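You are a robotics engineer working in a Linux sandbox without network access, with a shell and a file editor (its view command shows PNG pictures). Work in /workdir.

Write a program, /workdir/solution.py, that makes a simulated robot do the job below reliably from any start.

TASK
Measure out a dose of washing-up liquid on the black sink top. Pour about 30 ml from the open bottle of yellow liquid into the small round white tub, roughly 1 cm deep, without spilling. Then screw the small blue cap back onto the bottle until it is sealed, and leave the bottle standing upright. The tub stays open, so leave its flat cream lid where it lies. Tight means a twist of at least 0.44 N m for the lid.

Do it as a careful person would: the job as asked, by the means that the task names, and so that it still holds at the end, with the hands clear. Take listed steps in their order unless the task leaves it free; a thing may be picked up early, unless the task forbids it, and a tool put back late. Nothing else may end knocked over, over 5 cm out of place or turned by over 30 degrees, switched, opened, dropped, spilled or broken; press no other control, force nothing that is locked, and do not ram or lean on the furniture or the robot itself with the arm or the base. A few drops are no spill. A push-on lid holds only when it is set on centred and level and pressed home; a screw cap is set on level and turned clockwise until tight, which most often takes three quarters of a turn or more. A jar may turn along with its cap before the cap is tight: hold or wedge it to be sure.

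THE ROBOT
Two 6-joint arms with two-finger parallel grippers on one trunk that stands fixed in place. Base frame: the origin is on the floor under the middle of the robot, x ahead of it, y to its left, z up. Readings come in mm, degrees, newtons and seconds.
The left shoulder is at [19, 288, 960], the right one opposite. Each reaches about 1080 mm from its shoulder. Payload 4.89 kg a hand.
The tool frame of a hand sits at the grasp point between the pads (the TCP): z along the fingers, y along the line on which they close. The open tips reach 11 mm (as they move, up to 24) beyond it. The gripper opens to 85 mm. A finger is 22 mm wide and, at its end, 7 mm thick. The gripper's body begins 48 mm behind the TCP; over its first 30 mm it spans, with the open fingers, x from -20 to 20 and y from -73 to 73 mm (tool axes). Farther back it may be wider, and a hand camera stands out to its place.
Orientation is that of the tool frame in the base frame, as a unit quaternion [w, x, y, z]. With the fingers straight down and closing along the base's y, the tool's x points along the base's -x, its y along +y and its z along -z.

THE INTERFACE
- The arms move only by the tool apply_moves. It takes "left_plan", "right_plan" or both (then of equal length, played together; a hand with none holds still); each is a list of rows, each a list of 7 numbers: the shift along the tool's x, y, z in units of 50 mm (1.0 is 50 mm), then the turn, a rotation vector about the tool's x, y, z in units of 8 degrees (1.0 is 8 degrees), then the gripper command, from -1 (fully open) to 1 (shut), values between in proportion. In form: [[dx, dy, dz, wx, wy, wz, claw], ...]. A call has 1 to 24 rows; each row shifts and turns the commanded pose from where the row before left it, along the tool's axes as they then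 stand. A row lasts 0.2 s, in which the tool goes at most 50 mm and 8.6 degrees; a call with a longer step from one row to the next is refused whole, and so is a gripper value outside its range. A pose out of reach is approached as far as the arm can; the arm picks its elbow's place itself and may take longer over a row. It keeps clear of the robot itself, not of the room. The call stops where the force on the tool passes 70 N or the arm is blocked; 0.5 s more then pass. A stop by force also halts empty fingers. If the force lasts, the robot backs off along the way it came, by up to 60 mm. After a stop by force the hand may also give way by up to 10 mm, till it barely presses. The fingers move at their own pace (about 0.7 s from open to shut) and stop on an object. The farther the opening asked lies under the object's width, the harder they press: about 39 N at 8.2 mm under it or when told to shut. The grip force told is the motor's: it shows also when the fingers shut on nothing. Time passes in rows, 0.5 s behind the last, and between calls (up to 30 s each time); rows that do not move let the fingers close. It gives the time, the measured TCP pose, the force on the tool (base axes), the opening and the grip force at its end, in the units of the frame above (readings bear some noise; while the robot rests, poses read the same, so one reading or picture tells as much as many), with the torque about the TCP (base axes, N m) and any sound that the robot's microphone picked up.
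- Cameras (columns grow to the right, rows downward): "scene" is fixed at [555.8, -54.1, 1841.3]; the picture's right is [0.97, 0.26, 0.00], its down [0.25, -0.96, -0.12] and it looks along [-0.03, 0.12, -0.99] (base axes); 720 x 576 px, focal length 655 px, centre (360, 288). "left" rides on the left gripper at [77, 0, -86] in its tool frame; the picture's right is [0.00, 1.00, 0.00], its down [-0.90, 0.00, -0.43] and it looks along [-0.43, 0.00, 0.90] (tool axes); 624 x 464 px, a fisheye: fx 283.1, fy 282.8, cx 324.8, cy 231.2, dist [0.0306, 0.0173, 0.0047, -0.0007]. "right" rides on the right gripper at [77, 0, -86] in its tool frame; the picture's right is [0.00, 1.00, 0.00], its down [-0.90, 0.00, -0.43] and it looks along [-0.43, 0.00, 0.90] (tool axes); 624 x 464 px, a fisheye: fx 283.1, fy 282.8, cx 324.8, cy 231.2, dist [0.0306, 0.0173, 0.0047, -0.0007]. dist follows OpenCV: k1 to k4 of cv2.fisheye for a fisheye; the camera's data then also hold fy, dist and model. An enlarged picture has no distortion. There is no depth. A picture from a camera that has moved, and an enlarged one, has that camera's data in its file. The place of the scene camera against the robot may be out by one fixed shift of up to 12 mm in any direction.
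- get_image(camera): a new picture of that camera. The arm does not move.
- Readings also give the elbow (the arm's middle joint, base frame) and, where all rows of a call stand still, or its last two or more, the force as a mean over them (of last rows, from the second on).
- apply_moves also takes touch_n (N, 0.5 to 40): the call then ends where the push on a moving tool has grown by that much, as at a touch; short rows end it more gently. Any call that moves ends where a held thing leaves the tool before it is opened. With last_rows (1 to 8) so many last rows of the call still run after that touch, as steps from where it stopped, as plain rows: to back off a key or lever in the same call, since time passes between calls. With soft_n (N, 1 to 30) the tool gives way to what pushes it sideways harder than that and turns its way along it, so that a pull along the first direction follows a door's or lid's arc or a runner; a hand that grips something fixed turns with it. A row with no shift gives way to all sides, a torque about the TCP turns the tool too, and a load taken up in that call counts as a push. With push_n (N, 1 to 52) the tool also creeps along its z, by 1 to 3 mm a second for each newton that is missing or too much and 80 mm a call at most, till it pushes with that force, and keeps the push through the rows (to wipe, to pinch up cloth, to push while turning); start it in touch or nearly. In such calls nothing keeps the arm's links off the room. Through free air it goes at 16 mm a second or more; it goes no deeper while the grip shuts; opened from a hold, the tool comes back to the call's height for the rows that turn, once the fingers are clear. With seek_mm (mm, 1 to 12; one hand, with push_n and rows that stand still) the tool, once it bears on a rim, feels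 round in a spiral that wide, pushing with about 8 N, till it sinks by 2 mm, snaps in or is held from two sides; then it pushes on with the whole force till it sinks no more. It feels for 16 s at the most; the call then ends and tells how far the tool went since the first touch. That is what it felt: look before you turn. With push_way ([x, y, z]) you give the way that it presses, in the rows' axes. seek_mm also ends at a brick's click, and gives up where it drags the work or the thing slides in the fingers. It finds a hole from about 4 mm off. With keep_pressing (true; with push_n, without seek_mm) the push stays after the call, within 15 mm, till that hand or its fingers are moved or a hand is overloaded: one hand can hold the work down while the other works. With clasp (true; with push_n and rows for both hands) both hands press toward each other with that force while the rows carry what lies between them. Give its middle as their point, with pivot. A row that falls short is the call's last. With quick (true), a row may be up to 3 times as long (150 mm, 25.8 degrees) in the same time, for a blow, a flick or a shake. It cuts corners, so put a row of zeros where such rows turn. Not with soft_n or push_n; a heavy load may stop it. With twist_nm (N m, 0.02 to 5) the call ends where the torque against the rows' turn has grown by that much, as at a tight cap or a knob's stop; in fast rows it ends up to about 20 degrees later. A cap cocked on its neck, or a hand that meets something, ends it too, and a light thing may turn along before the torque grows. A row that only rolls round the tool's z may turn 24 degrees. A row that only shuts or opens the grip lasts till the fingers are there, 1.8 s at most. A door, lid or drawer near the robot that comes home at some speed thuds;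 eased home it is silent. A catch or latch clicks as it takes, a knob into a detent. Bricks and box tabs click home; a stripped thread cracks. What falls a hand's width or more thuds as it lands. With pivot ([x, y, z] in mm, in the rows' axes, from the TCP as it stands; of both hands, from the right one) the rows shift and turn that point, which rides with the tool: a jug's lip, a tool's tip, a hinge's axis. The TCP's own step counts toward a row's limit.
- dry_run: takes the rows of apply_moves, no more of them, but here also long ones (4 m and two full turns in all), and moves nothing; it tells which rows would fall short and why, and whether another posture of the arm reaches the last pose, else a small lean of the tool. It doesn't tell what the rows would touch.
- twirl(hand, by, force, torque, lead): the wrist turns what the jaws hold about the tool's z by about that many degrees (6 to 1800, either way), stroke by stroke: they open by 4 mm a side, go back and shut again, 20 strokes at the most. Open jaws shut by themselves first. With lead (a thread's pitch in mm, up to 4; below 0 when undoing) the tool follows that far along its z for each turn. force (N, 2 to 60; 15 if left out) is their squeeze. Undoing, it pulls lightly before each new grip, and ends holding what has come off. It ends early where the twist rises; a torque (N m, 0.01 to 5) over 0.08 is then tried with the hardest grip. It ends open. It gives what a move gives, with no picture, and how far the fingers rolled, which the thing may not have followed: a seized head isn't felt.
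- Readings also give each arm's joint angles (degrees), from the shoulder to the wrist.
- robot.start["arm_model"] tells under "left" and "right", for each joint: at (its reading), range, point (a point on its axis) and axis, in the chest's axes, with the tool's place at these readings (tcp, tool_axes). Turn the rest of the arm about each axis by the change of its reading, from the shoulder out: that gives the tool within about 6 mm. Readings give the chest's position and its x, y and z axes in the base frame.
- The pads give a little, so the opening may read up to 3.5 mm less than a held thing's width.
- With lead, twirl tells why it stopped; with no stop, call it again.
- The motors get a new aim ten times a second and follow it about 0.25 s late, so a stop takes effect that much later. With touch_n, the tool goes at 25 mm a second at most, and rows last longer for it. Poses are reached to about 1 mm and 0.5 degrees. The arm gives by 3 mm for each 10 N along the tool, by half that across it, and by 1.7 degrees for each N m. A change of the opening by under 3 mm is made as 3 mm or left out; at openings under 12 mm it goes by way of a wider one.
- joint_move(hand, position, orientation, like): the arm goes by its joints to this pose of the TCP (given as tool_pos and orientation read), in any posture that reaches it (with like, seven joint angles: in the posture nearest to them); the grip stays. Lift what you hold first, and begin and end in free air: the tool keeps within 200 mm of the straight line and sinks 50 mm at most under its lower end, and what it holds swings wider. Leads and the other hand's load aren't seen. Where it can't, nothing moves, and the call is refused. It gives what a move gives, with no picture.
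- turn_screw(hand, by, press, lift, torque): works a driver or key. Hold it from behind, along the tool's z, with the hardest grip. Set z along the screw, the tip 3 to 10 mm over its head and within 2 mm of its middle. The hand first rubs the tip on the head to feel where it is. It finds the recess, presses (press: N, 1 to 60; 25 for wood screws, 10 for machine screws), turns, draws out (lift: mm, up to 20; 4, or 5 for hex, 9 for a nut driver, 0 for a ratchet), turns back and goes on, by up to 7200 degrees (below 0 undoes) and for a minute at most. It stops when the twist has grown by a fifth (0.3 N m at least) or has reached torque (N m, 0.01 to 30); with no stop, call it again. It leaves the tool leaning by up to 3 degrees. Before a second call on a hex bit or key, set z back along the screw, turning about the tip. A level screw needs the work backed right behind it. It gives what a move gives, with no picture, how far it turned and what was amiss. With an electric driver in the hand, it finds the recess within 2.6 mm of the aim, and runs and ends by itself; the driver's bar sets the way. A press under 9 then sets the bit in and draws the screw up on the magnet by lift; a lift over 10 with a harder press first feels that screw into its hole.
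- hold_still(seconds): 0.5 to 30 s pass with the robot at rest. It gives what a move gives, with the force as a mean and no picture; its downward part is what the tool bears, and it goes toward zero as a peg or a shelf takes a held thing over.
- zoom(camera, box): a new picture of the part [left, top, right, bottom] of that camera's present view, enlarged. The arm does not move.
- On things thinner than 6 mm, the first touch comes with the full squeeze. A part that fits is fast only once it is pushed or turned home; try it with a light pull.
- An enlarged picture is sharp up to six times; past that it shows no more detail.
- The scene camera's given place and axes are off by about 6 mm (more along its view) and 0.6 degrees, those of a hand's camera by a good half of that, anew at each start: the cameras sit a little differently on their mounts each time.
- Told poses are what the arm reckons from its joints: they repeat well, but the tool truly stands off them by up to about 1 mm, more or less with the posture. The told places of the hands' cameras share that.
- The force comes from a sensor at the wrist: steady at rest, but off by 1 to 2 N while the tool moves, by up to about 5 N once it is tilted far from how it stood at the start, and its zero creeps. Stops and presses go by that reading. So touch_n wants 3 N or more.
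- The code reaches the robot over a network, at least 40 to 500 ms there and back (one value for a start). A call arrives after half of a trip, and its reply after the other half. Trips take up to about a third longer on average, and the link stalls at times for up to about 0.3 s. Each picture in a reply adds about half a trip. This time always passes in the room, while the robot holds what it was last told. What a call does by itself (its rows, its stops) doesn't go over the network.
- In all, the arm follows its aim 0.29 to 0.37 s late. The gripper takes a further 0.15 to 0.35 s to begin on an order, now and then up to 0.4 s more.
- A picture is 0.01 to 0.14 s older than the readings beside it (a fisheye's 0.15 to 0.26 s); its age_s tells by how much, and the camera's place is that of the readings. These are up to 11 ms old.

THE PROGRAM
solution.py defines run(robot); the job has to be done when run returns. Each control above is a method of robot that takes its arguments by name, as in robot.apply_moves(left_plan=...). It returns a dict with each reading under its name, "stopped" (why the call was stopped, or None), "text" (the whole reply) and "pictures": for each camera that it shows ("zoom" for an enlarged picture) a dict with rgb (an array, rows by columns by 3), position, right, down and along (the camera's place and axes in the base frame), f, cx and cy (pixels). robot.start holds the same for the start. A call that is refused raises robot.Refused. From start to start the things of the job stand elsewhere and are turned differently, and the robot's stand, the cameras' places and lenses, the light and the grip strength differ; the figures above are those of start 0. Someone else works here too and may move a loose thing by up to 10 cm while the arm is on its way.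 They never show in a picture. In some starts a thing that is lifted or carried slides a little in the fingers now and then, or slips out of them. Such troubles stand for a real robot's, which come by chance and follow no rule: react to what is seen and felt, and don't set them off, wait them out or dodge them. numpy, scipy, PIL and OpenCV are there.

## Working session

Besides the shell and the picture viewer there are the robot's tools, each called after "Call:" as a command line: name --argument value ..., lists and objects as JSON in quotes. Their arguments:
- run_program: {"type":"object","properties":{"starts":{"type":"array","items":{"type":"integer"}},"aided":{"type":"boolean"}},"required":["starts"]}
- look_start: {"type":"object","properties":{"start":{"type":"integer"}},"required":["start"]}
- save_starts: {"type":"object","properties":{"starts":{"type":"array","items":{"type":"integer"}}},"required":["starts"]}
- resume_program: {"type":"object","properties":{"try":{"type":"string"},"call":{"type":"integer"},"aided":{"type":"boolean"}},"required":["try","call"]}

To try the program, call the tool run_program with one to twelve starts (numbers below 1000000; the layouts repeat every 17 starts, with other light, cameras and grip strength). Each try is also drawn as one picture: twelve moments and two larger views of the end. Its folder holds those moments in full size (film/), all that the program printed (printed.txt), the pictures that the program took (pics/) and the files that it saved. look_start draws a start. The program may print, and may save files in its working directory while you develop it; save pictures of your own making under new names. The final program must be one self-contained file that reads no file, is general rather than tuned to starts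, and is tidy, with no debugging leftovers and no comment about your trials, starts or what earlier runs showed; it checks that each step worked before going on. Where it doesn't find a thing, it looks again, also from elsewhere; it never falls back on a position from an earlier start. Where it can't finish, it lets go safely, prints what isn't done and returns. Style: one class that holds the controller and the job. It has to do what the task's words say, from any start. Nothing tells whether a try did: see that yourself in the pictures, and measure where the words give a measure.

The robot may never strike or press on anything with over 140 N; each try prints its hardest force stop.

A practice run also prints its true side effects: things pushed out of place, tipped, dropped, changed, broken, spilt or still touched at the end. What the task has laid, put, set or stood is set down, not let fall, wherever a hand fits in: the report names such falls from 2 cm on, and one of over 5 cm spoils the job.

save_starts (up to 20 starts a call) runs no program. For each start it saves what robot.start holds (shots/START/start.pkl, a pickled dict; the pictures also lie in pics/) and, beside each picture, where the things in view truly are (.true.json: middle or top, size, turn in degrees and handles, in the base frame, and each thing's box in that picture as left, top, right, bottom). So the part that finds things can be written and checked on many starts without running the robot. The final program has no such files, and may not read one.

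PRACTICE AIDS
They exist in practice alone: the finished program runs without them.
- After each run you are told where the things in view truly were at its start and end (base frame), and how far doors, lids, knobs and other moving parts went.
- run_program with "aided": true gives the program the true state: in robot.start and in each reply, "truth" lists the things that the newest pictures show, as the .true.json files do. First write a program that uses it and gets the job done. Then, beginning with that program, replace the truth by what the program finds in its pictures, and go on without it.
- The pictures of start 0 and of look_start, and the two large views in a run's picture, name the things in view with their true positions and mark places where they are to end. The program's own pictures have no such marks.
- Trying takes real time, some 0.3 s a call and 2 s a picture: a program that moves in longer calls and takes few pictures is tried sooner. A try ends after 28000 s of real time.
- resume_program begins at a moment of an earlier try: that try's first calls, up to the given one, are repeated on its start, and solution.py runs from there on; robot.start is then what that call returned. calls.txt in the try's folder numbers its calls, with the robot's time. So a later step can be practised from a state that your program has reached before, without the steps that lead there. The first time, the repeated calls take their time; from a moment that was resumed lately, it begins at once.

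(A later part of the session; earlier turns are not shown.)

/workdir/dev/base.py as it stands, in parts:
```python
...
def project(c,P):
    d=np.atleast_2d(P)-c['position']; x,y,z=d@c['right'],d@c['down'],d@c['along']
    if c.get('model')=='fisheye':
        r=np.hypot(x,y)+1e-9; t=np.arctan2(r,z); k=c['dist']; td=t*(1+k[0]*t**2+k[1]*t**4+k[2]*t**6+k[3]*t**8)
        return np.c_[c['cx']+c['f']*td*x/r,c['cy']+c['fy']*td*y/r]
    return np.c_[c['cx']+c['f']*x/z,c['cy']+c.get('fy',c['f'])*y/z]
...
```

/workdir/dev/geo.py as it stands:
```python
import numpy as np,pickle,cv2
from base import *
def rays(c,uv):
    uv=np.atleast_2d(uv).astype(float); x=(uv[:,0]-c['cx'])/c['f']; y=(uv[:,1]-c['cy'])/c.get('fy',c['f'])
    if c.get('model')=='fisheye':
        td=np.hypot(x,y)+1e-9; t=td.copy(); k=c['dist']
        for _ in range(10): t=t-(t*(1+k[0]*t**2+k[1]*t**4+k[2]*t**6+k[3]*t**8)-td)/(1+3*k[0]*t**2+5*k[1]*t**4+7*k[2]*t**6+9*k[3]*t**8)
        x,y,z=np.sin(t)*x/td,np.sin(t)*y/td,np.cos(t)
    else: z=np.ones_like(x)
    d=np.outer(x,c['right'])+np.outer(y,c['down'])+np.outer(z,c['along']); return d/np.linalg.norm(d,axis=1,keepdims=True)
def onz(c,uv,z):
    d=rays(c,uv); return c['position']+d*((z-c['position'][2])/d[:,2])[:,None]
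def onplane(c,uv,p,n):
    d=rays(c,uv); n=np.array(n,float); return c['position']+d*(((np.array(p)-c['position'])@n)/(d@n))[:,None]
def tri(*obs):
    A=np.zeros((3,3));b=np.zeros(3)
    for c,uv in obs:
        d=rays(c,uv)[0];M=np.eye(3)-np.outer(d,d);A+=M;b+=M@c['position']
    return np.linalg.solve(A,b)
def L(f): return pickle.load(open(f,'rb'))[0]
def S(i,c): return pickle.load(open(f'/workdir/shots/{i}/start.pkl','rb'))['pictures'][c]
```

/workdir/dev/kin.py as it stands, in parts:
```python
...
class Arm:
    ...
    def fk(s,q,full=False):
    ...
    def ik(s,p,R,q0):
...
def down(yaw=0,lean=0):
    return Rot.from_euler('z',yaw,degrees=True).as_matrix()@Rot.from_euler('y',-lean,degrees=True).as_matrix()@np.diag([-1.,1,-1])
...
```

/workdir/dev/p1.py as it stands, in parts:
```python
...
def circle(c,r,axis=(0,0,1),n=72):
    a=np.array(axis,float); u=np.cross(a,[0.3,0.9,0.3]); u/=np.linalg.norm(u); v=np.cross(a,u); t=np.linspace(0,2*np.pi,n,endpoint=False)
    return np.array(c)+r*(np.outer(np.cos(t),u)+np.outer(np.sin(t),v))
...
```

View /workdir/pics/a.png

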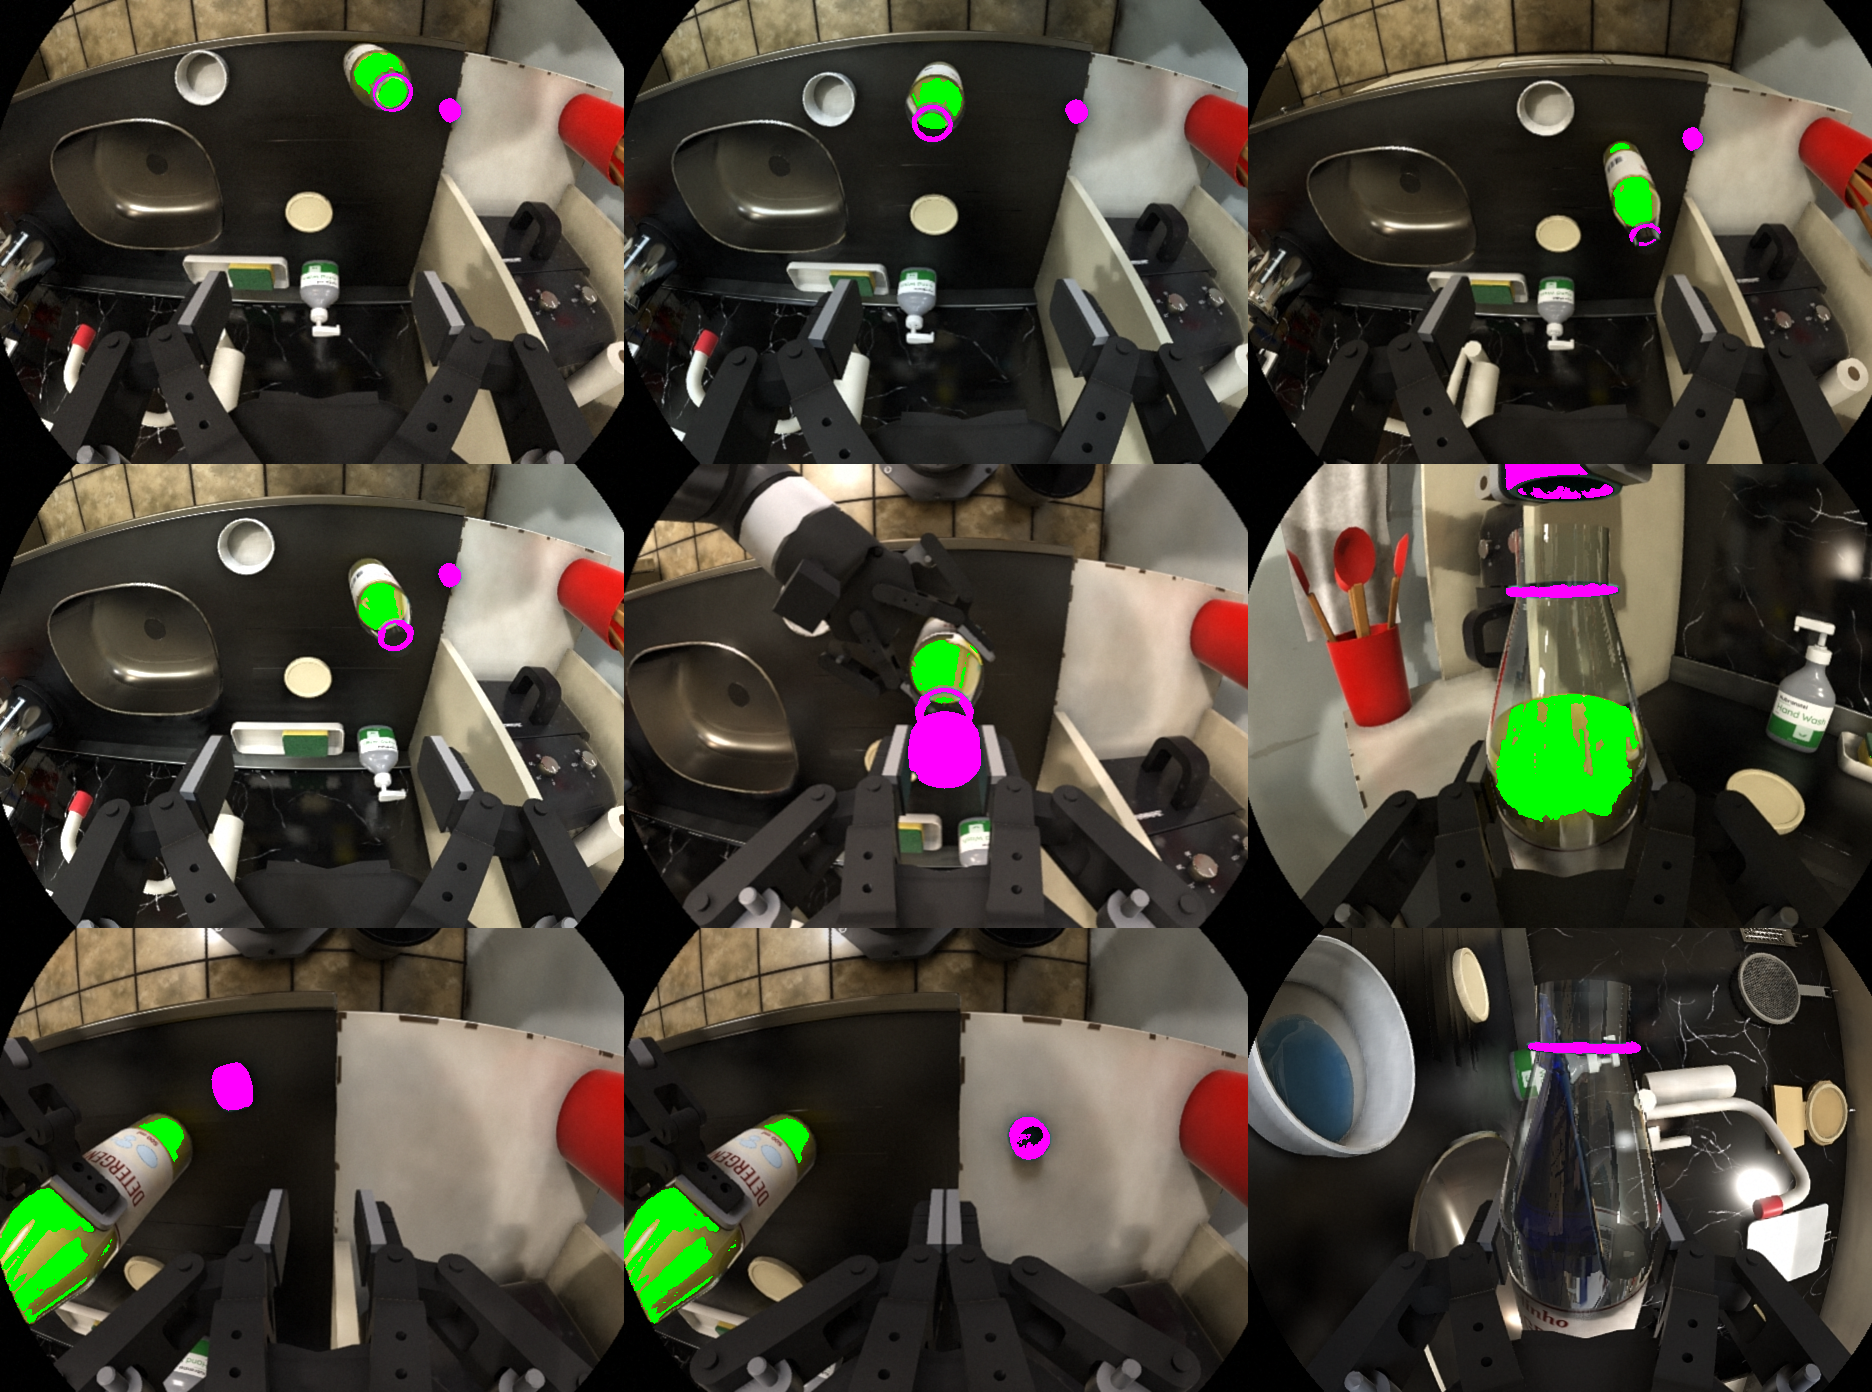

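```bash
cd /workdir/dev; python3 - <<'E'
from p1 import *
import kin
st=pickle.load(open('../shots/7/start.pkl','rb')); a=kin.Arm(st,'left')
for p in [(570,170,855),(620,170,855),(520,220,855),(570,220,855)]:
    q,e=a.ik(np.array(p,float),down(),[12,20,0,110,130,90,12]); _,_,P,AX=a.fk(q,True); print(p,q,'end',P[4],'W1',P[5],'ax',AX[4]*100,'spoon top',np.array(p[:2])+[-20,193])
print('pole',onz(S(0,'scene'),[[5,225]],800),onz(S(2,'scene'),[[562,55]],800),tri((S(2,'scene'),[562,55]),(S(7,'scene'),[246,32]),(S(14,'scene'),[582,10])))
print('table edge',onz(S(0,'scene'),[[215,100],[100,480]],800))
# wrist housing from the side view
s2=L('/workdir/runs/002_start4/s2.pkl'); rd=pickle.load(open('/workdir/runs/002_start4/s2.pkl','rb'))[1]
st=pickle.load(open('../shots/4/start.pkl','rb')); r=kin.Arm(st,'right'); _,_,P,AX=r.fk(np.array(rd['right_joint angles']),True)
im=cv2.resize(s2['rgb'],None,fx=2,fy=2)
def dr(pts,c):
    cv2.polylines(im,[(project(s2,pts)*2).astype(np.int32)],True,c,1)
for o in (40,55,70): dr(circle(P[4]+AX[4]*o,39,AX[4]),(255,0,0))
z=r.fk(np.array(rd['right_joint angles']))[1][:,2]; W2=P[6]-z*100
for o in (40,55): dr(circle(W2-z*o,39,z),(0,255,0)); dr(circle(P[5]+np.array([0,0,o]),39),(255,255,0))
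print(P[4],AX[4]*100,P[5],W2)
o=L('/workdir/runs/003_start4/o0z.pkl'); im2=o['rgb'].copy()
g=cv2.GaussianBlur(im2,(0,0),1).min(2)>75; n,lab,stt,_=cv2.connectedComponentsWithStats(g.astype(np.uint8)); k=lab[330,312]; ys,xs=np.nonzero(lab==k); sup=(np.c_[xs,ys]@DIRS.T).max(0)
f=lambda v:(project(o,np.vstack([circle([v[0],v[1],v[2]+27],39),circle([v[0],v[1],v[2]],v[3])]))@DIRS.T).max(0)-sup
s=least_squares(f,[561,-165,830,35]); print(s.x,np.abs(s.fun).max())
x,y,z0,rb=s.x
for rr,h,c in [(39,27,(255,0,0)),(37.3,27,(255,0,0)),(33.5,1.5,(0,160,0)),(rb,0,(0,0,255))]: cv2.polylines(im2,[project(o,circle([x,y,z0+h],rr)).round().astype(np.int32)],True,c,1)
cv2.imwrite('/workdir/pics/a.png',np.hstack([im[380:1004,300:1000],im2])[...,::-1])
E
```

```text
(570, 170, 855) [ 12.5  21.7   0.  109.5 131.2  90.   12.5] end [ 499.8  315.6 1097. ] W1 [ 472.3  191.6 1097. ] ax [-21.6 -97.6   0. ] spoon top [550 363]
(620, 170, 855) [ 11.4  26.7   0.  101.6 128.3  90.   11.4] end [ 547.1  314.3 1097. ] W1 [ 522.   189.8 1097. ] ax [-19.8 -98.    0. ] spoon top [600 363]
(520, 220, 855) [  8.   14.2   0.  120.4 134.6  90.    8. ] end [ 438.6  359.7 1097. ] W1 [ 420.9  233.9 1097. ] ax [-13.9 -99.    0. ] spoon top [500 413]
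(570, 220, 855) [  7.2  19.4   0.  112.9 132.3  90.    7.2] end [ 486.8  358.6 1097. ] W1 [ 470.8  232.6 1097. ] ax [-12.6 -99.2   0. ] spoon top [550 413]
pole [[-59.3  20.1 800. ]] [[-82.2  16.6 800. ]] [-60.6   7.8 834.1]
table edge [[ 210.   310.4  800. ]
 [ 211.3 -324.   800. ]]
[ 464.7 -171.6 1045.2] [ 51. -86.   0.] [ 399.9  -62.4 1045.2] [399.8 -62.5 945.3]
[ 561.  -162.2  830.7   32.3] 13.36471797398599
```

View /workdir/pics/a.png

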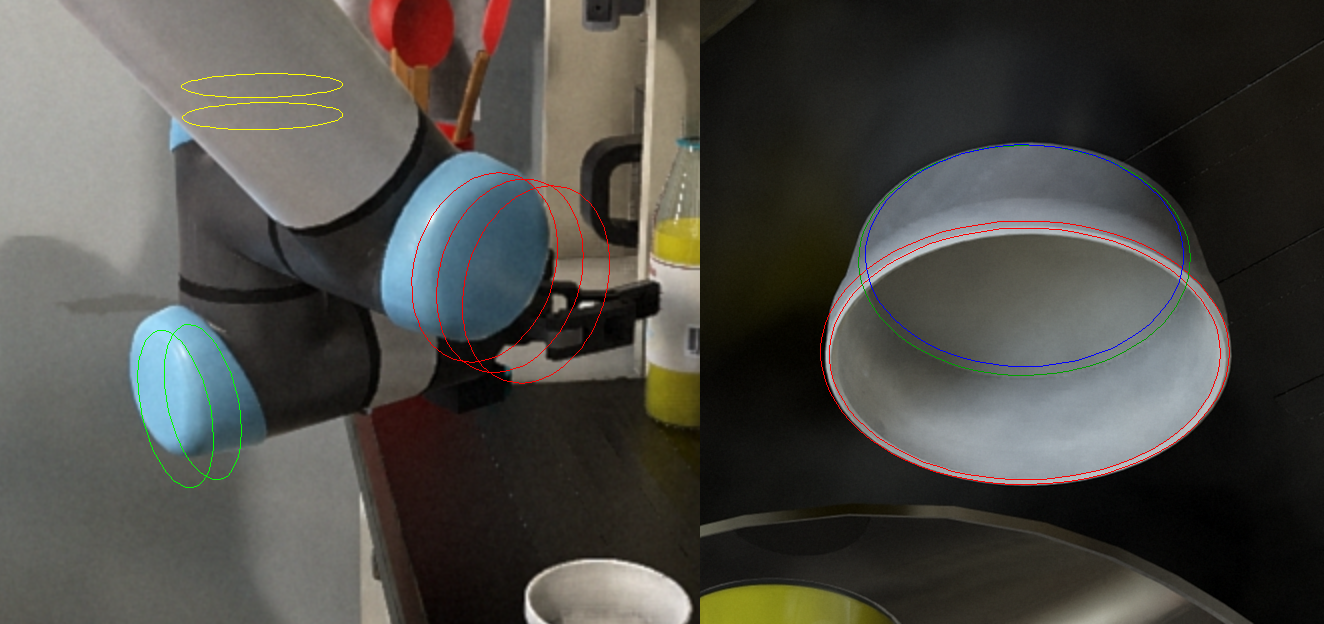

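```bash
cd /workdir; ls -la . dev runs shots | head -120; cat dev/base.py
```

```text
.:
total 40
drwxr-xr-x  7 agent agent 4096 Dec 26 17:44 .
drwxr-xr-x 22 root  root  4096 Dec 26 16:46 ..
drwxr-xr-x  2 agent agent 4096 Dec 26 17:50 dev
drwxr-xr-x  2 agent agent 4096 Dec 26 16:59 pics
drwxr-xr-x 12 agent agent 4096 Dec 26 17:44 runs
drwxr-xr-x 19 agent agent 4096 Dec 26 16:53 shots
-rw-r--r--  1 agent agent  820 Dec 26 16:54 show_truth.py
-rw-r--r--  1 agent agent 4006 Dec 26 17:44 solution.py
drwxr-xr-x  3 agent agent 4096 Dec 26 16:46 start0

dev:
total 56
drwxr-xr-x 2 agent agent 4096 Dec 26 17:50 .
drwxr-xr-x 7 agent agent 4096 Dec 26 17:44 ..
-rw-r--r-- 1 agent agent 3461 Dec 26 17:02 base.py
-rw-r--r-- 1 agent agent 1036 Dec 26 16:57 e1.py
-rw-r--r-- 1 agent agent 2189 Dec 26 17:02 e2.py
-rw-r--r-- 1 agent agent 1119 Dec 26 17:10 e3.py
-rw-r--r-- 1 agent agent 1555 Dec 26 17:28 e4.py
-rw-r--r-- 1 agent agent 1723 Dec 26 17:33 e5.py
-rw-r--r-- 1 agent agent 2571 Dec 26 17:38 e6.py
-rw-r--r-- 1 agent agent  663 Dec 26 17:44 e7.py
-rw-r--r-- 1 agent agent 1145 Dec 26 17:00 geo.py
-rw-r--r-- 1 agent agent 2429 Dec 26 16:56 kin.py
-rw-r--r-- 1 agent agent 1298 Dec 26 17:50 p1.py
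-rw-r--r-- 1 agent agent  387 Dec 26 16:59 sheet.py

runs:
total 48
drwxr-xr-x 12 agent agent 4096 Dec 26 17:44 .
drwxr-xr-x  7 agent agent 4096 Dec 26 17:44 ..
drwxr-xr-x  4 agent agent 4096 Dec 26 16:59 002_start4
drwxr-xr-x  4 agent agent 4096 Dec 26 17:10 003_start4
drwxr-xr-x  4 agent agent 4096 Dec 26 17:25 004_start4
drwxr-xr-x  4 agent agent 4096 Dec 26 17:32 005_start5
drwxr-xr-x  4 agent agent 4096 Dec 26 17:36 006_start10
drwxr-xr-x  4 agent agent 4096 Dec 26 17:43 007_start11
drwxr-xr-x  4 agent agent 4096 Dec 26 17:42 007_start14
drwxr-xr-x  4 agent agent 4096 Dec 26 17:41 007_start2
drwxr-xr-x  4 agent agent 4096 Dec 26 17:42 007_start7
drwxr-xr-x  4 agent agent 4096 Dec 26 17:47 008_start2

shots:
total 76
drwxr-xr-x 19 agent agent 4096 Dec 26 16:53 .
drwxr-xr-x  7 agent agent 4096 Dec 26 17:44 ..
drwxr-xr-x  3 agent agent 4096 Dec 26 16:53 0
drwxr-xr-x  3 agent agent 4096 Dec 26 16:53 1
drwxr-xr-x  3 agent agent 4096 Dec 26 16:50 10
drwxr-xr-x  3 agent agent 4096 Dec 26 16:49 11
drwxr-xr-x  3 agent agent 4096 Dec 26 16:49 12
drwxr-xr-x  3 agent agent 4096 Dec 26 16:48 13
drwxr-xr-x  3 agent agent 4096 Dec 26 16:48 14
drwxr-xr-x  3 agent agent 4096 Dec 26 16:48 15
drwxr-xr-x  3 agent agent 4096 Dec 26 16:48 16
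drwxr-xr-x  3 agent agent 4096 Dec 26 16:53 2
drwxr-xr-x  3 agent agent 4096 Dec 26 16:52 3
drwxr-xr-x  3 agent agent 4096 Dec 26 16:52 4
drwxr-xr-x  3 agent agent 4096 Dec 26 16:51 5
drwxr-xr-x  3 agent agent 4096 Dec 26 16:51 6
drwxr-xr-x  3 agent agent 4096 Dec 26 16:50 7
drwxr-xr-x  3 agent agent 4096 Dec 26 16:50 8
drwxr-xr-x  3 agent agent 4096 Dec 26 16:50 9
import numpy as np, cv2, pickle, time
from scipy.spatial.transform import Rotation as Rot
np.set_printoptions(precision=1,suppress=True,linewidth=200)
def side(head,pitch=0,roll=0):
    h,p=np.radians([head,pitch])
    z=np.array([np.cos(h)*np.cos(p),np.sin(h)*np.cos(p),-np.sin(p)])
    y=np.array([np.sin(h),-np.cos(h),0]); x=np.cross(y,z)
    return np.c_[x,y,z]@Rot.from_euler('z',roll,degrees=True).as_matrix()
def down(yaw=0,lean=0):
    return Rot.from_euler('z',yaw,degrees=True).as_matrix()@Rot.from_euler('y',-lean,degrees=True).as_matrix()@np.diag([-1.,1,-1])
def project(c,P):
    d=np.atleast_2d(P)-c['position']; x,y,z=d@c['right'],d@c['down'],d@c['along']
    if c.get('model')=='fisheye':
        r=np.hypot(x,y)+1e-9; t=np.arctan2(r,z); k=c['dist']; td=t*(1+k[0]*t**2+k[1]*t**4+k[2]*t**6+k[3]*t**8)
        return np.c_[c['cx']+c['f']*td*x/r,c['cy']+c['fy']*td*y/r]
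    return np.c_[c['cx']+c['f']*x/z,c['cy']+c.get('fy',c['f'])*y/z]
class B:
    def __init__(s,robot):
        s.r=robot; s.last=robot.start; s.claw={h:(1. if robot.start[h+'_grip_force']>5 else 1-2*min(85,robot.start[h+'_grip_width'])/85) for h in('left','right')}; s.n=0; s.truth={}; s.note(robot.start)
    def note(s,o):
        if 'left_tool_pos' in o: s.last=o
        for t in o.get('truth',[]) or []: s.truth[t['name']]=t
        return o
    def pose(s,h):
        w,x,y,z=s.last[h+'_orientation']; return np.array(s.last[h+'_tool_pos']),Rot.from_quat([x,y,z,w]).as_matrix()
    def rows(s,h,p,R,step=40,turn=7,n=None):
        p0,R0=s.pose(h); R=R0 if R is None else R; p=p0 if p is None else np.array(p,float)
        w=Rot.from_matrix(R0.T@R).as_rotvec()
        n=n or max(1,int(np.ceil(max(np.linalg.norm(p-p0)/step,np.degrees(np.linalg.norm(w))/turn))))
        out=[]
        for i in range(n):
            Ri=R0@Rot.from_rotvec(w*i/n).as_matrix()
            out.append([*(Ri.T@(p-p0)/n/50),*(np.degrees(w)/n/8),s.claw[h]])
        return np.array(out).tolist()
    def move(s,h,p=None,R=None,step=40,turn=7,**kw):
        rows=s.rows(h,p,R,step,turn)
        for i in range(0,len(rows),24):
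            o=s.note(s.r.apply_moves(**{h+'_plan':rows[i:i+24]},**kw))
            if o['stopped']: print('STOP',o['stopped']); break
        print('t',o['t'],h,'->',s.pose(h)[0],'want',None if p is None else np.array(p),'F',o[h+'_force'],'q',o[h+'_joint angles'])
        return o
    def grip(s,h,c):
        s.claw[h]=c; o=s.note(s.r.apply_moves(**{h+'_plan':[[0]*6+[c]]*2})); print('t',o['t'],h,'grip',o[h+'_grip_width'],o[h+'_grip_force'],o[h+'_force'],o['stopped']); return o
    def jm(s,h,p,R,like):
        x,y,z,w=Rot.from_matrix(R).as_quat()
        o=s.note(s.r.joint_move(hand=h,position=list(map(float,p)),orientation=[w,x,y,z],like=like)); print('jm',o[h+'_joint angles']); return o
    def save(s,name,pic):
        pickle.dump((pic,{k:v for k,v in s.last.items() if k!='pictures'}),open(name+'.pkl','wb')); cv2.imwrite(name+'.png',pic['rgb'][...,::-1])
    def pic(s,cam,name):
        o=s.note(s.r.get_image(camera=cam)); p=o['pictures'][cam]; s.save(name,p); s.cur=p; return p
    def zoom(s,cam,P,rad,name,c=None):
        c=c or s.cur; P=np.array(P,float); u=project(c,P)[0]; r=rad*c['f']/np.linalg.norm(P-c['position'])
        H,W=c['rgb'].shape[:2]
        box=[int(max(0,u[0]-r)),int(max(0,u[1]-r)),int(min(W,u[0]+r)),int(min(H,u[1]+r))]
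        o=s.note(s.r.zoom(camera=cam,box=box)); p=o['pictures']['zoom']; s.save(name,p)
        return p
```

```bash
cd /workdir; cat dev/kin.py dev/geo.py dev/p1.py dev/sheet.py; cat dev/e7.py; cat show_truth.py
```

```text
import numpy as np, pickle
from scipy.spatial.transform import Rotation as Rot
from scipy.optimize import least_squares
class Arm:
    def __init__(s,start,hand):
        m=start['arm_model'][hand]; s.at=np.array(m['at']); s.rng=np.array(m['range'])
        C=np.array(start['chest position']); A=np.array(start['chest axes']).T
        s.pt=np.array(m['point'])@A.T+C; s.ax=np.array(m['axis'])@A.T
        s.tcp=A@np.array(m['tcp'])+C; s.R=A@np.array(m['tool_axes']).T
    def fk(s,q,full=False):
        R=np.eye(3);t=np.zeros(3);P=[];AX=[]
        for i in range(7):
            P.append(R@s.pt[i]+t);AX.append(R@s.ax[i])
            if i==2: continue
            r=Rot.from_rotvec(s.ax[i]/np.linalg.norm(s.ax[i])*np.radians(q[i]-s.at[i])).as_matrix()
            t=t+R@(s.pt[i]-r@s.pt[i]);R=R@r
        if full: return R@s.tcp+t,R@s.R,np.array(P),np.array(AX)
        return R@s.tcp+t,R@s.R
    def ik(s,p,R,q0):
        q=np.array(q0,float)
        for it in range(100):
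            a,b,P,AX=s.fk(q,True)
            e=np.r_[p-a,200*Rot.from_matrix(R@b.T).as_rotvec()]
            if np.linalg.norm(e)<0.05: break
            J=np.vstack([np.cross(AX,a-P).T,200*AX.T])
            dq=np.degrees(J.T@np.linalg.solve(J@J.T+25*np.eye(6),e))
            q+=dq*min(1,15/np.abs(dq).max())
        return q,np.linalg.norm(e)
def side(head,pitch=0,roll=0):
    h,p=np.radians([head,pitch])
    z=np.array([np.cos(h)*np.cos(p),np.sin(h)*np.cos(p),-np.sin(p)])
    y=np.array([np.sin(h),-np.cos(h),0]); x=np.cross(y,z)
    return np.c_[x,y,z]@Rot.from_euler('z',roll,degrees=True).as_matrix()
def down(yaw=0,lean=0):
    return Rot.from_euler('z',yaw,degrees=True).as_matrix()@Rot.from_euler('y',-lean,degrees=True).as_matrix()@np.diag([-1.,1,-1])
if __name__=='__main__':
    np.set_printoptions(precision=0,suppress=True,linewidth=200)
    st=pickle.load(open('../shots/0/start.pkl','rb')); a=Arm(st,'right')
    rng=np.random.default_rng(0)
    for p,h in [((600,0,930),30),((600,0,930),0),((600,0,930),70)]:
        print(p,h,side(h).T.tolist());S=[]
        for k in range(150):
            q0=rng.uniform(a.rng[:,0],a.rng[:,1]); q,e=a.ik(np.array(p),side(h),q0)
            q=(q-a.rng[:,0])%360+a.rng[:,0]; q[2]=0
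            if e<1 and np.all(q<=a.rng[:,1]) and not any(np.abs(q-x).max()<1 for x in S):
                S.append(q);print('  ',q,a.fk(q,True)[2][3:].tolist() and a.fk(q,True)[2][3:].round().astype(int).tolist())
import numpy as np,pickle,cv2
from base import *
def rays(c,uv):
    uv=np.atleast_2d(uv).astype(float); x=(uv[:,0]-c['cx'])/c['f']; y=(uv[:,1]-c['cy'])/c.get('fy',c['f'])
    if c.get('model')=='fisheye':
        td=np.hypot(x,y)+1e-9; t=td.copy(); k=c['dist']
        for _ in range(10): t=t-(t*(1+k[0]*t**2+k[1]*t**4+k[2]*t**6+k[3]*t**8)-td)/(1+3*k[0]*t**2+5*k[1]*t**4+7*k[2]*t**6+9*k[3]*t**8)
        x,y,z=np.sin(t)*x/td,np.sin(t)*y/td,np.cos(t)
    else: z=np.ones_like(x)
    d=np.outer(x,c['right'])+np.outer(y,c['down'])+np.outer(z,c['along']); return d/np.linalg.norm(d,axis=1,keepdims=True)
def onz(c,uv,z):
    d=rays(c,uv); return c['position']+d*((z-c['position'][2])/d[:,2])[:,None]
def onplane(c,uv,p,n):
    d=rays(c,uv); n=np.array(n,float); return c['position']+d*(((np.array(p)-c['position'])@n)/(d@n))[:,None]
def tri(*obs):
    A=np.zeros((3,3));b=np.zeros(3)
    for c,uv in obs:
        d=rays(c,uv)[0];M=np.eye(3)-np.outer(d,d);A+=M;b+=M@c['position']
    return np.linalg.solve(A,b)
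def L(f): return pickle.load(open(f,'rb'))[0]
def S(i,c): return pickle.load(open(f'/workdir/shots/{i}/start.pkl','rb'))['pictures'][c]
from geo import *
from scipy.optimize import least_squares
import json
ANG=np.radians(np.arange(0,360,10)); DIRS=np.c_[np.cos(ANG),np.sin(ANG)]
def circle(c,r,axis=(0,0,1),n=72):
    a=np.array(axis,float); u=np.cross(a,[0.3,0.9,0.3]); u/=np.linalg.norm(u); v=np.cross(a,u); t=np.linspace(0,2*np.pi,n,endpoint=False)
    return np.array(c)+r*(np.outer(np.cos(t),u)+np.outer(np.sin(t),v))
def chans(p): 
    a=cv2.GaussianBlur(p['rgb'].astype(np.float32),(0,0),0.7); return a[...,0],a[...,1],a[...,2]
def teal(p):
    r,g,b=chans(p); return (np.minimum(g,b)-r>0.33*np.maximum(g,b)+5)&(b<1.55*g+4)&(g<1.3*b+4)
def yellow(p):
    r,g,b=chans(p); return (np.minimum(r,g)-b>0.55*np.maximum(r,g)+6)&(r<1.25*g)&(g<1.25*r)
if __name__=='__main__':
    ims=[]
    for f in ['/workdir/runs/007_start2/survey.pkl','/workdir/runs/007_start7/survey.pkl','/workdir/runs/007_start11/survey.pkl','/workdir/runs/007_start14/survey.pkl','/workdir/runs/007_start14/c4.pkl','/workdir/runs/007_start11/r4.pkl','/workdir/runs/008_start2/c31.pkl','/workdir/runs/007_start2/c31.pkl','/workdir/runs/004_start4/r80.pkl']:
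        p=L(f); im=p['rgb'].copy(); im[teal(p)]=(255,0,255); im[yellow(p)]=(0,255,0); ims.append(im)
    cv2.imwrite('/workdir/pics/a.png',np.vstack([np.hstack(ims[i:i+3]) for i in (0,3,6)])[...,::-1])
import sys
from PIL import Image
out=sys.argv[1]; cols=int(sys.argv[2]); w=int(sys.argv[3]); fs=sys.argv[4:]
ims=[Image.open(f).convert('RGB') for f in fs]
ims=[i.resize((w,int(i.height*w/i.width)),Image.LANCZOS) for i in ims]
h=max(i.height for i in ims)
W=Image.new('RGB',(w*cols,h*((len(ims)+cols-1)//cols)))
for j,i in enumerate(ims): W.paste(i,(w*(j%cols),h*(j//cols)))
W.save(out)
def run(robot):
    b=B(robot); b.claw['right']=1
    def tr(tag,h):
        b.pic(h,tag); p,R=b.pose(h)
        for t in b.last['truth']:
            if t['name']=='lid' and t['size'][0]<40:
                b.cap=np.array(t['centre'])
                print('##',tag,b.last['t'],'cap',R.T@(b.cap-p),t['tilt'],b.cap,b.last['left_grip_width'],b.last['left_grip_force'])
    cap=np.array([570,170,838]); bot=np.array([580,30,0])
    b.grip('left',1-2*30/85); tr('c2','left')
    for i,z in enumerate([880,960,1075]):
        b.move('left',[cap[0],cap[1],z],down(),step=20); tr(f'c3{i}','left')
    b.move('left',[bot[0],bot[1],1075],down(),step=20); tr('c4','left')
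import pickle,json,sys,glob
import numpy as np
for i in map(int,sys.argv[1:]):
    s=pickle.load(open(f'shots/{i}/start.pkl','rb'))
    T={}
    for c in ['scene','left','right']:
        for t in json.load(open(f'shots/{i}/pics/000_{c}.true.json'))['things']:
            T.setdefault(t['name'],t)
    print(i,'L',s['left_tool_pos'],s['left_orientation'],'R',s['right_tool_pos'],s['right_orientation'],'chest',s['chest position'],s['chest axes'][0],'cam',s['pictures']['scene']['position'],s['pictures']['scene']['along'],s['pictures']['scene']['f'])
    for n in T:
        if n in('detergent bottle','food tub','lid','kitchen tap lever','air fryer timer dial'):
            t=T[n];print('    ',n,t['centre'],t.get('size'),t.get('yaw'),t.get('tilt'),t.get('foot_top_z'),t.get('axis'))
    print('    ',[n for n in T])
```

View /workdir/start0/pics/000_scene.png

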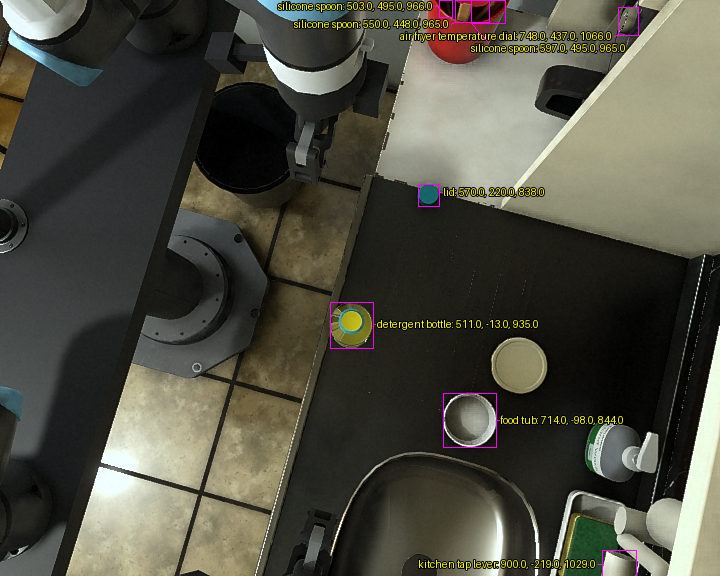

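```bash
cd /workdir; cat dev/e6.py dev/e2.py dev/e3.py; ls runs/007_start14 runs/007_start14/pics | head -100; python dev/sheet.py pics/a.png 2 624 runs/007_start14/survey.png runs/007_start2/survey.png runs/007_start7/survey.png runs/007_start11/survey.png
```

```text
def run(robot):
    b=B(robot); import builtins
    def tr(tag,h):
        b.pic(h,tag); p,R=b.pose(h)
        for t in b.last['truth']:
            if t['name']=='lid' and t['size'][0]<40:
                b.cap=np.array(t['centre'])
                if h=='left': print('##',tag,b.last['t'],'cap',R.T@(b.cap-p),t['tilt'],b.cap,b.last['left_grip_width'])
            if t['name']=='detergent bottle':
                b.bot=np.array(t['centre'])
                if h=='right': print('##',tag,b.last['t'],'bot',R.T@(b.bot-p),t['tilt'],t['yaw'],b.bot,b.last['right_grip_width'],b.last['right_grip_force'])
            if t['name']=='food tub': b.tub=np.array(t['centre'])
    b.move('left',[400,300,1230],down())
    b.move('right',[560,-20,1180],down(0,15)); tr('survey','right'); bot=b.bot
    b.move('right',[400,-250,1200],down())
    b.jm('right',[480,-200,1080],side(30),[10,10,0,115,55,-70,0]); tr('far','right'); bot=b.bot
    d=side(30)[:,2]
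    p=bot-d*110; p[2]=1000; b.move('right',p,side(30)); tr('pre0','right'); bot=b.bot
    p=bot-d*110; p[2]=945; b.move('right',p,side(30)); tr('pre','right'); bot=b.bot
    p=bot*1.; p[2]=945; b.move('right',p,side(30),step=15)
    b.grip('right',1); tr('g0','right')
    b.move('right',p+[0,0,60],side(30),step=10); tr('g1','right')
    b.move('right',[b.tub[0]+20,b.tub[1]-90,1005],side(15),step=20); tr('g2','right')
    b.move('right',None,side(15,0,-45),turn=4); tr('g3','right')
    b.move('right',None,side(15,0,0),turn=4); tr('g4','right')
    b.move('left',[500,200,1100],down()); tr('c00','left')
    bot=b.cap+[10,-140,0]
    b.move('right',[bot[0],bot[1],1005],side(45),step=20); tr('g5','right')
    b.move('right',[bot[0],bot[1],930],side(45),step=3,touch_n=4); tr('g6','right'); bot=b.bot
    cap=b.cap
    b.claw['left']=-0.3; b.move('left',cap+[0,0,150],down()); b.move('left',cap+[0,0,70],down()); tr('c0','left'); cap=b.cap
    b.move('left',[cap[0],cap[1],855],down(),step=15)
    b.grip('left',1); tr('c2','left')
    for i,z in enumerate([880,960,1075]):
        b.move('left',[cap[0],cap[1],z],down(),step=20); tr(f'c3{i}','left')
        if b.last['left_grip_width']<20: return
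    b.move('left',[bot[0],bot[1],1075],down(),step=20); tr('c4','left'); tr('r4','right')
    if b.last['left_grip_width']<20: return
    o=b.move('left',[bot[0],bot[1],1040],down(),step=2,touch_n=5); tr('r6','right'); tr('c6','left')
    o=b.note(robot.twirl(hand='left',by=720,lead=3,torque=0.6)); print('##',o['left_tool_pos'],o['left_torque'],o['text'].split('chest axes')[1][50:]); tr('r7','right'); tr('c7','left')
def run(robot):
    b=B(robot); T=b.truth
    bot=np.array(T['detergent bottle']['centre']); tub=np.array(T['food tub']['centre']); cap=np.array(T['lid']['centre'])
    b.move('right',[400,-250,1200],down())
    b.jm('right',[480,-200,1080],side(30),[10,10,0,115,55,-70,0])
    d=side(30)[:,2]
    p=bot-d*110; p[2]=1000; b.move('right',p,side(30))
    p[2]=945; b.move('right',p,side(30))
    p=bot*1.; p[2]=945; b.move('right',p,side(30),step=15)
    print('F0',robot.hold_still(seconds=1)['right_force'])
    b.grip('right',1); b.pic('right','g0')
    b.move('right',p+[0,0,15],side(30),step=8); b.pic('right','g1')
    for i in range(3): o=robot.hold_still(seconds=1); print('F1',o['right_force'],o['right_torque'])
    h=15; m=np.array([-np.sin(np.radians(h)),np.cos(np.radians(h)),0])
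    def pp(th):
        t=np.radians(th); R=side(h,0,-th)
        lip=tub-m*10; lip[2]=845+max(60*np.sin(t)+113*np.cos(t),208*np.cos(t)+16*np.sin(t))+(30*np.cos(t)**8)
        lip=lip-m*max(0,50-th)*1.5
        return lip-R@[93,-13,0],R
    print(pp(60)[1])
    q=p+[0,0,50]; b.move('right',q,side(30),step=15)
    b.move('right',*pp(0),step=25)
    a=np.radians(h+125); u=np.array([np.cos(a),np.sin(a),0]); R=down(h+125-180,25)
    cam=tub+u*220; cam[2]=1040
    pl=cam-R@[77,0,-86]
    b.move('left',pl+[0,0,120],R); b.move('left',pl,R)
    b.pic('left','o0'); b.zoom('left',tub,60,'o0z')
    for th in [10,20,30,40,50,60,65]:
        b.move('right',*pp(th),step=15,turn=4)
    b.pic('left','o65'); b.pic('right','r65'); b.pic('scene','s65')
    print(b.truth['detergent bottle'],b.truth['food tub'])
    b.cur=b.pic('left','o65')
    for th in range(68,80):
        b.move('right',*pp(th),step=15,turn=4)
        b.zoom('left',tub+[0,0,50],100,f'z{th}')
        o=robot.hold_still(seconds=0.5); print(th,o['right_force'],o['right_torque'])
    b.move('right',*pp(60),step=15,turn=6)
    b.zoom('left',tub,60,'o1z')
    for th in [40,20,0]: b.move('right',*pp(th),step=15,turn=4)
    b.zoom('left',tub,60,'o2z')
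    b.pic('right','g2')
    for i in range(3): o=robot.hold_still(seconds=1); print('F1',o['right_force'],o['right_torque'])
    print(b.truth['detergent bottle'],b.truth['food tub'])
def run(robot):
    b=B(robot); b.claw['right']=1; T=b.truth
    tub=np.array([561,-165,844.])
    h=15; m=np.array([-np.sin(np.radians(h)),np.cos(np.radians(h)),0])
    def pp(th):
        t=np.radians(th); R=side(h,0,-th)
        lip=tub+m*4; lip[2]=845+max(60*np.sin(t)+113*np.cos(t),208*np.cos(t)+16*np.sin(t))+(30*np.cos(t)**8)
        lip=lip-m*max(0,50-th)*1.5
        return lip-R@[93,-13,0],R
    b.pic('left','o65')
    k=0
    for th in [79,79.5,80,80.5]:
        b.move('right',*pp(th),step=15,turn=4)
        for j in range(3):
            t0=time.time()
            b.zoom('left',tub+[0,0,30],80,f'z{k:02d}'); 
            o=robot.hold_still(seconds=2); print(k,th,o['t'],time.time()-t0); k+=1
    b.pic('right','r80')
    b.move('right',*pp(70),step=15,turn=6)
    b.zoom('left',tub,60,'o1z')
    robot.hold_still(seconds=5)
    b.zoom('left',tub,60,'o2z')
    for th in [55,40,20,0]: b.move('right',*pp(th),step=15,turn=4)
    b.zoom('left',tub,60,'o3z')
    b.pic('right','g2')
    robot.hold_still(seconds=20)
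    b.zoom('left',tub,60,'o4z')
    print(b.truth['detergent bottle'],b.truth['food tub'])
runs/007_start14:
c0.pkl
c0.png
c00.pkl
c00.png
c2.pkl
c2.png
c30.pkl
c30.png
c31.pkl
c31.png
c32.pkl
c32.png
c4.pkl
c4.png
c6.pkl
c6.png
c7.pkl
c7.png
calls.txt
far.pkl
far.png
film
film.png
g0.pkl
g0.png
g1.pkl
g1.png
g2.pkl
g2.png
g3.pkl
g3.png
g4.pkl
g4.png
g5.pkl
g5.png
g6.pkl
g6.png
pics
pre.pkl
pre.png
pre0.pkl
pre0.png
printed.txt
r4.pkl
r4.png
r6.pkl
r6.png
r7.pkl
r7.png
solution.py
survey.pkl
survey.png

runs/007_start14/pics:
000_left.json
000_left.png
000_right.json
000_right.png
000_scene.json
000_scene.png
003_right.json
003_right.png
007_right.json
007_right.png
010_right.json
010_right.png
012_right.json
012_right.png
016_right.json
016_right.png
018_right.json
018_right.png
021_right.json
021_right.png
023_right.json
023_right.png
026_right.json
026_right.png
028_left.json
028_left.png
031_right.json
031_right.png
034_right.json
034_right.png
037_left.json
037_left.png
041_left.json
041_left.png
043_left.json
043_left.png
045_left.json
045_left.png
047_left.json
047_left.png
050_left.json
050_left.png
051_right.json
051_right.png
053_right.json
```

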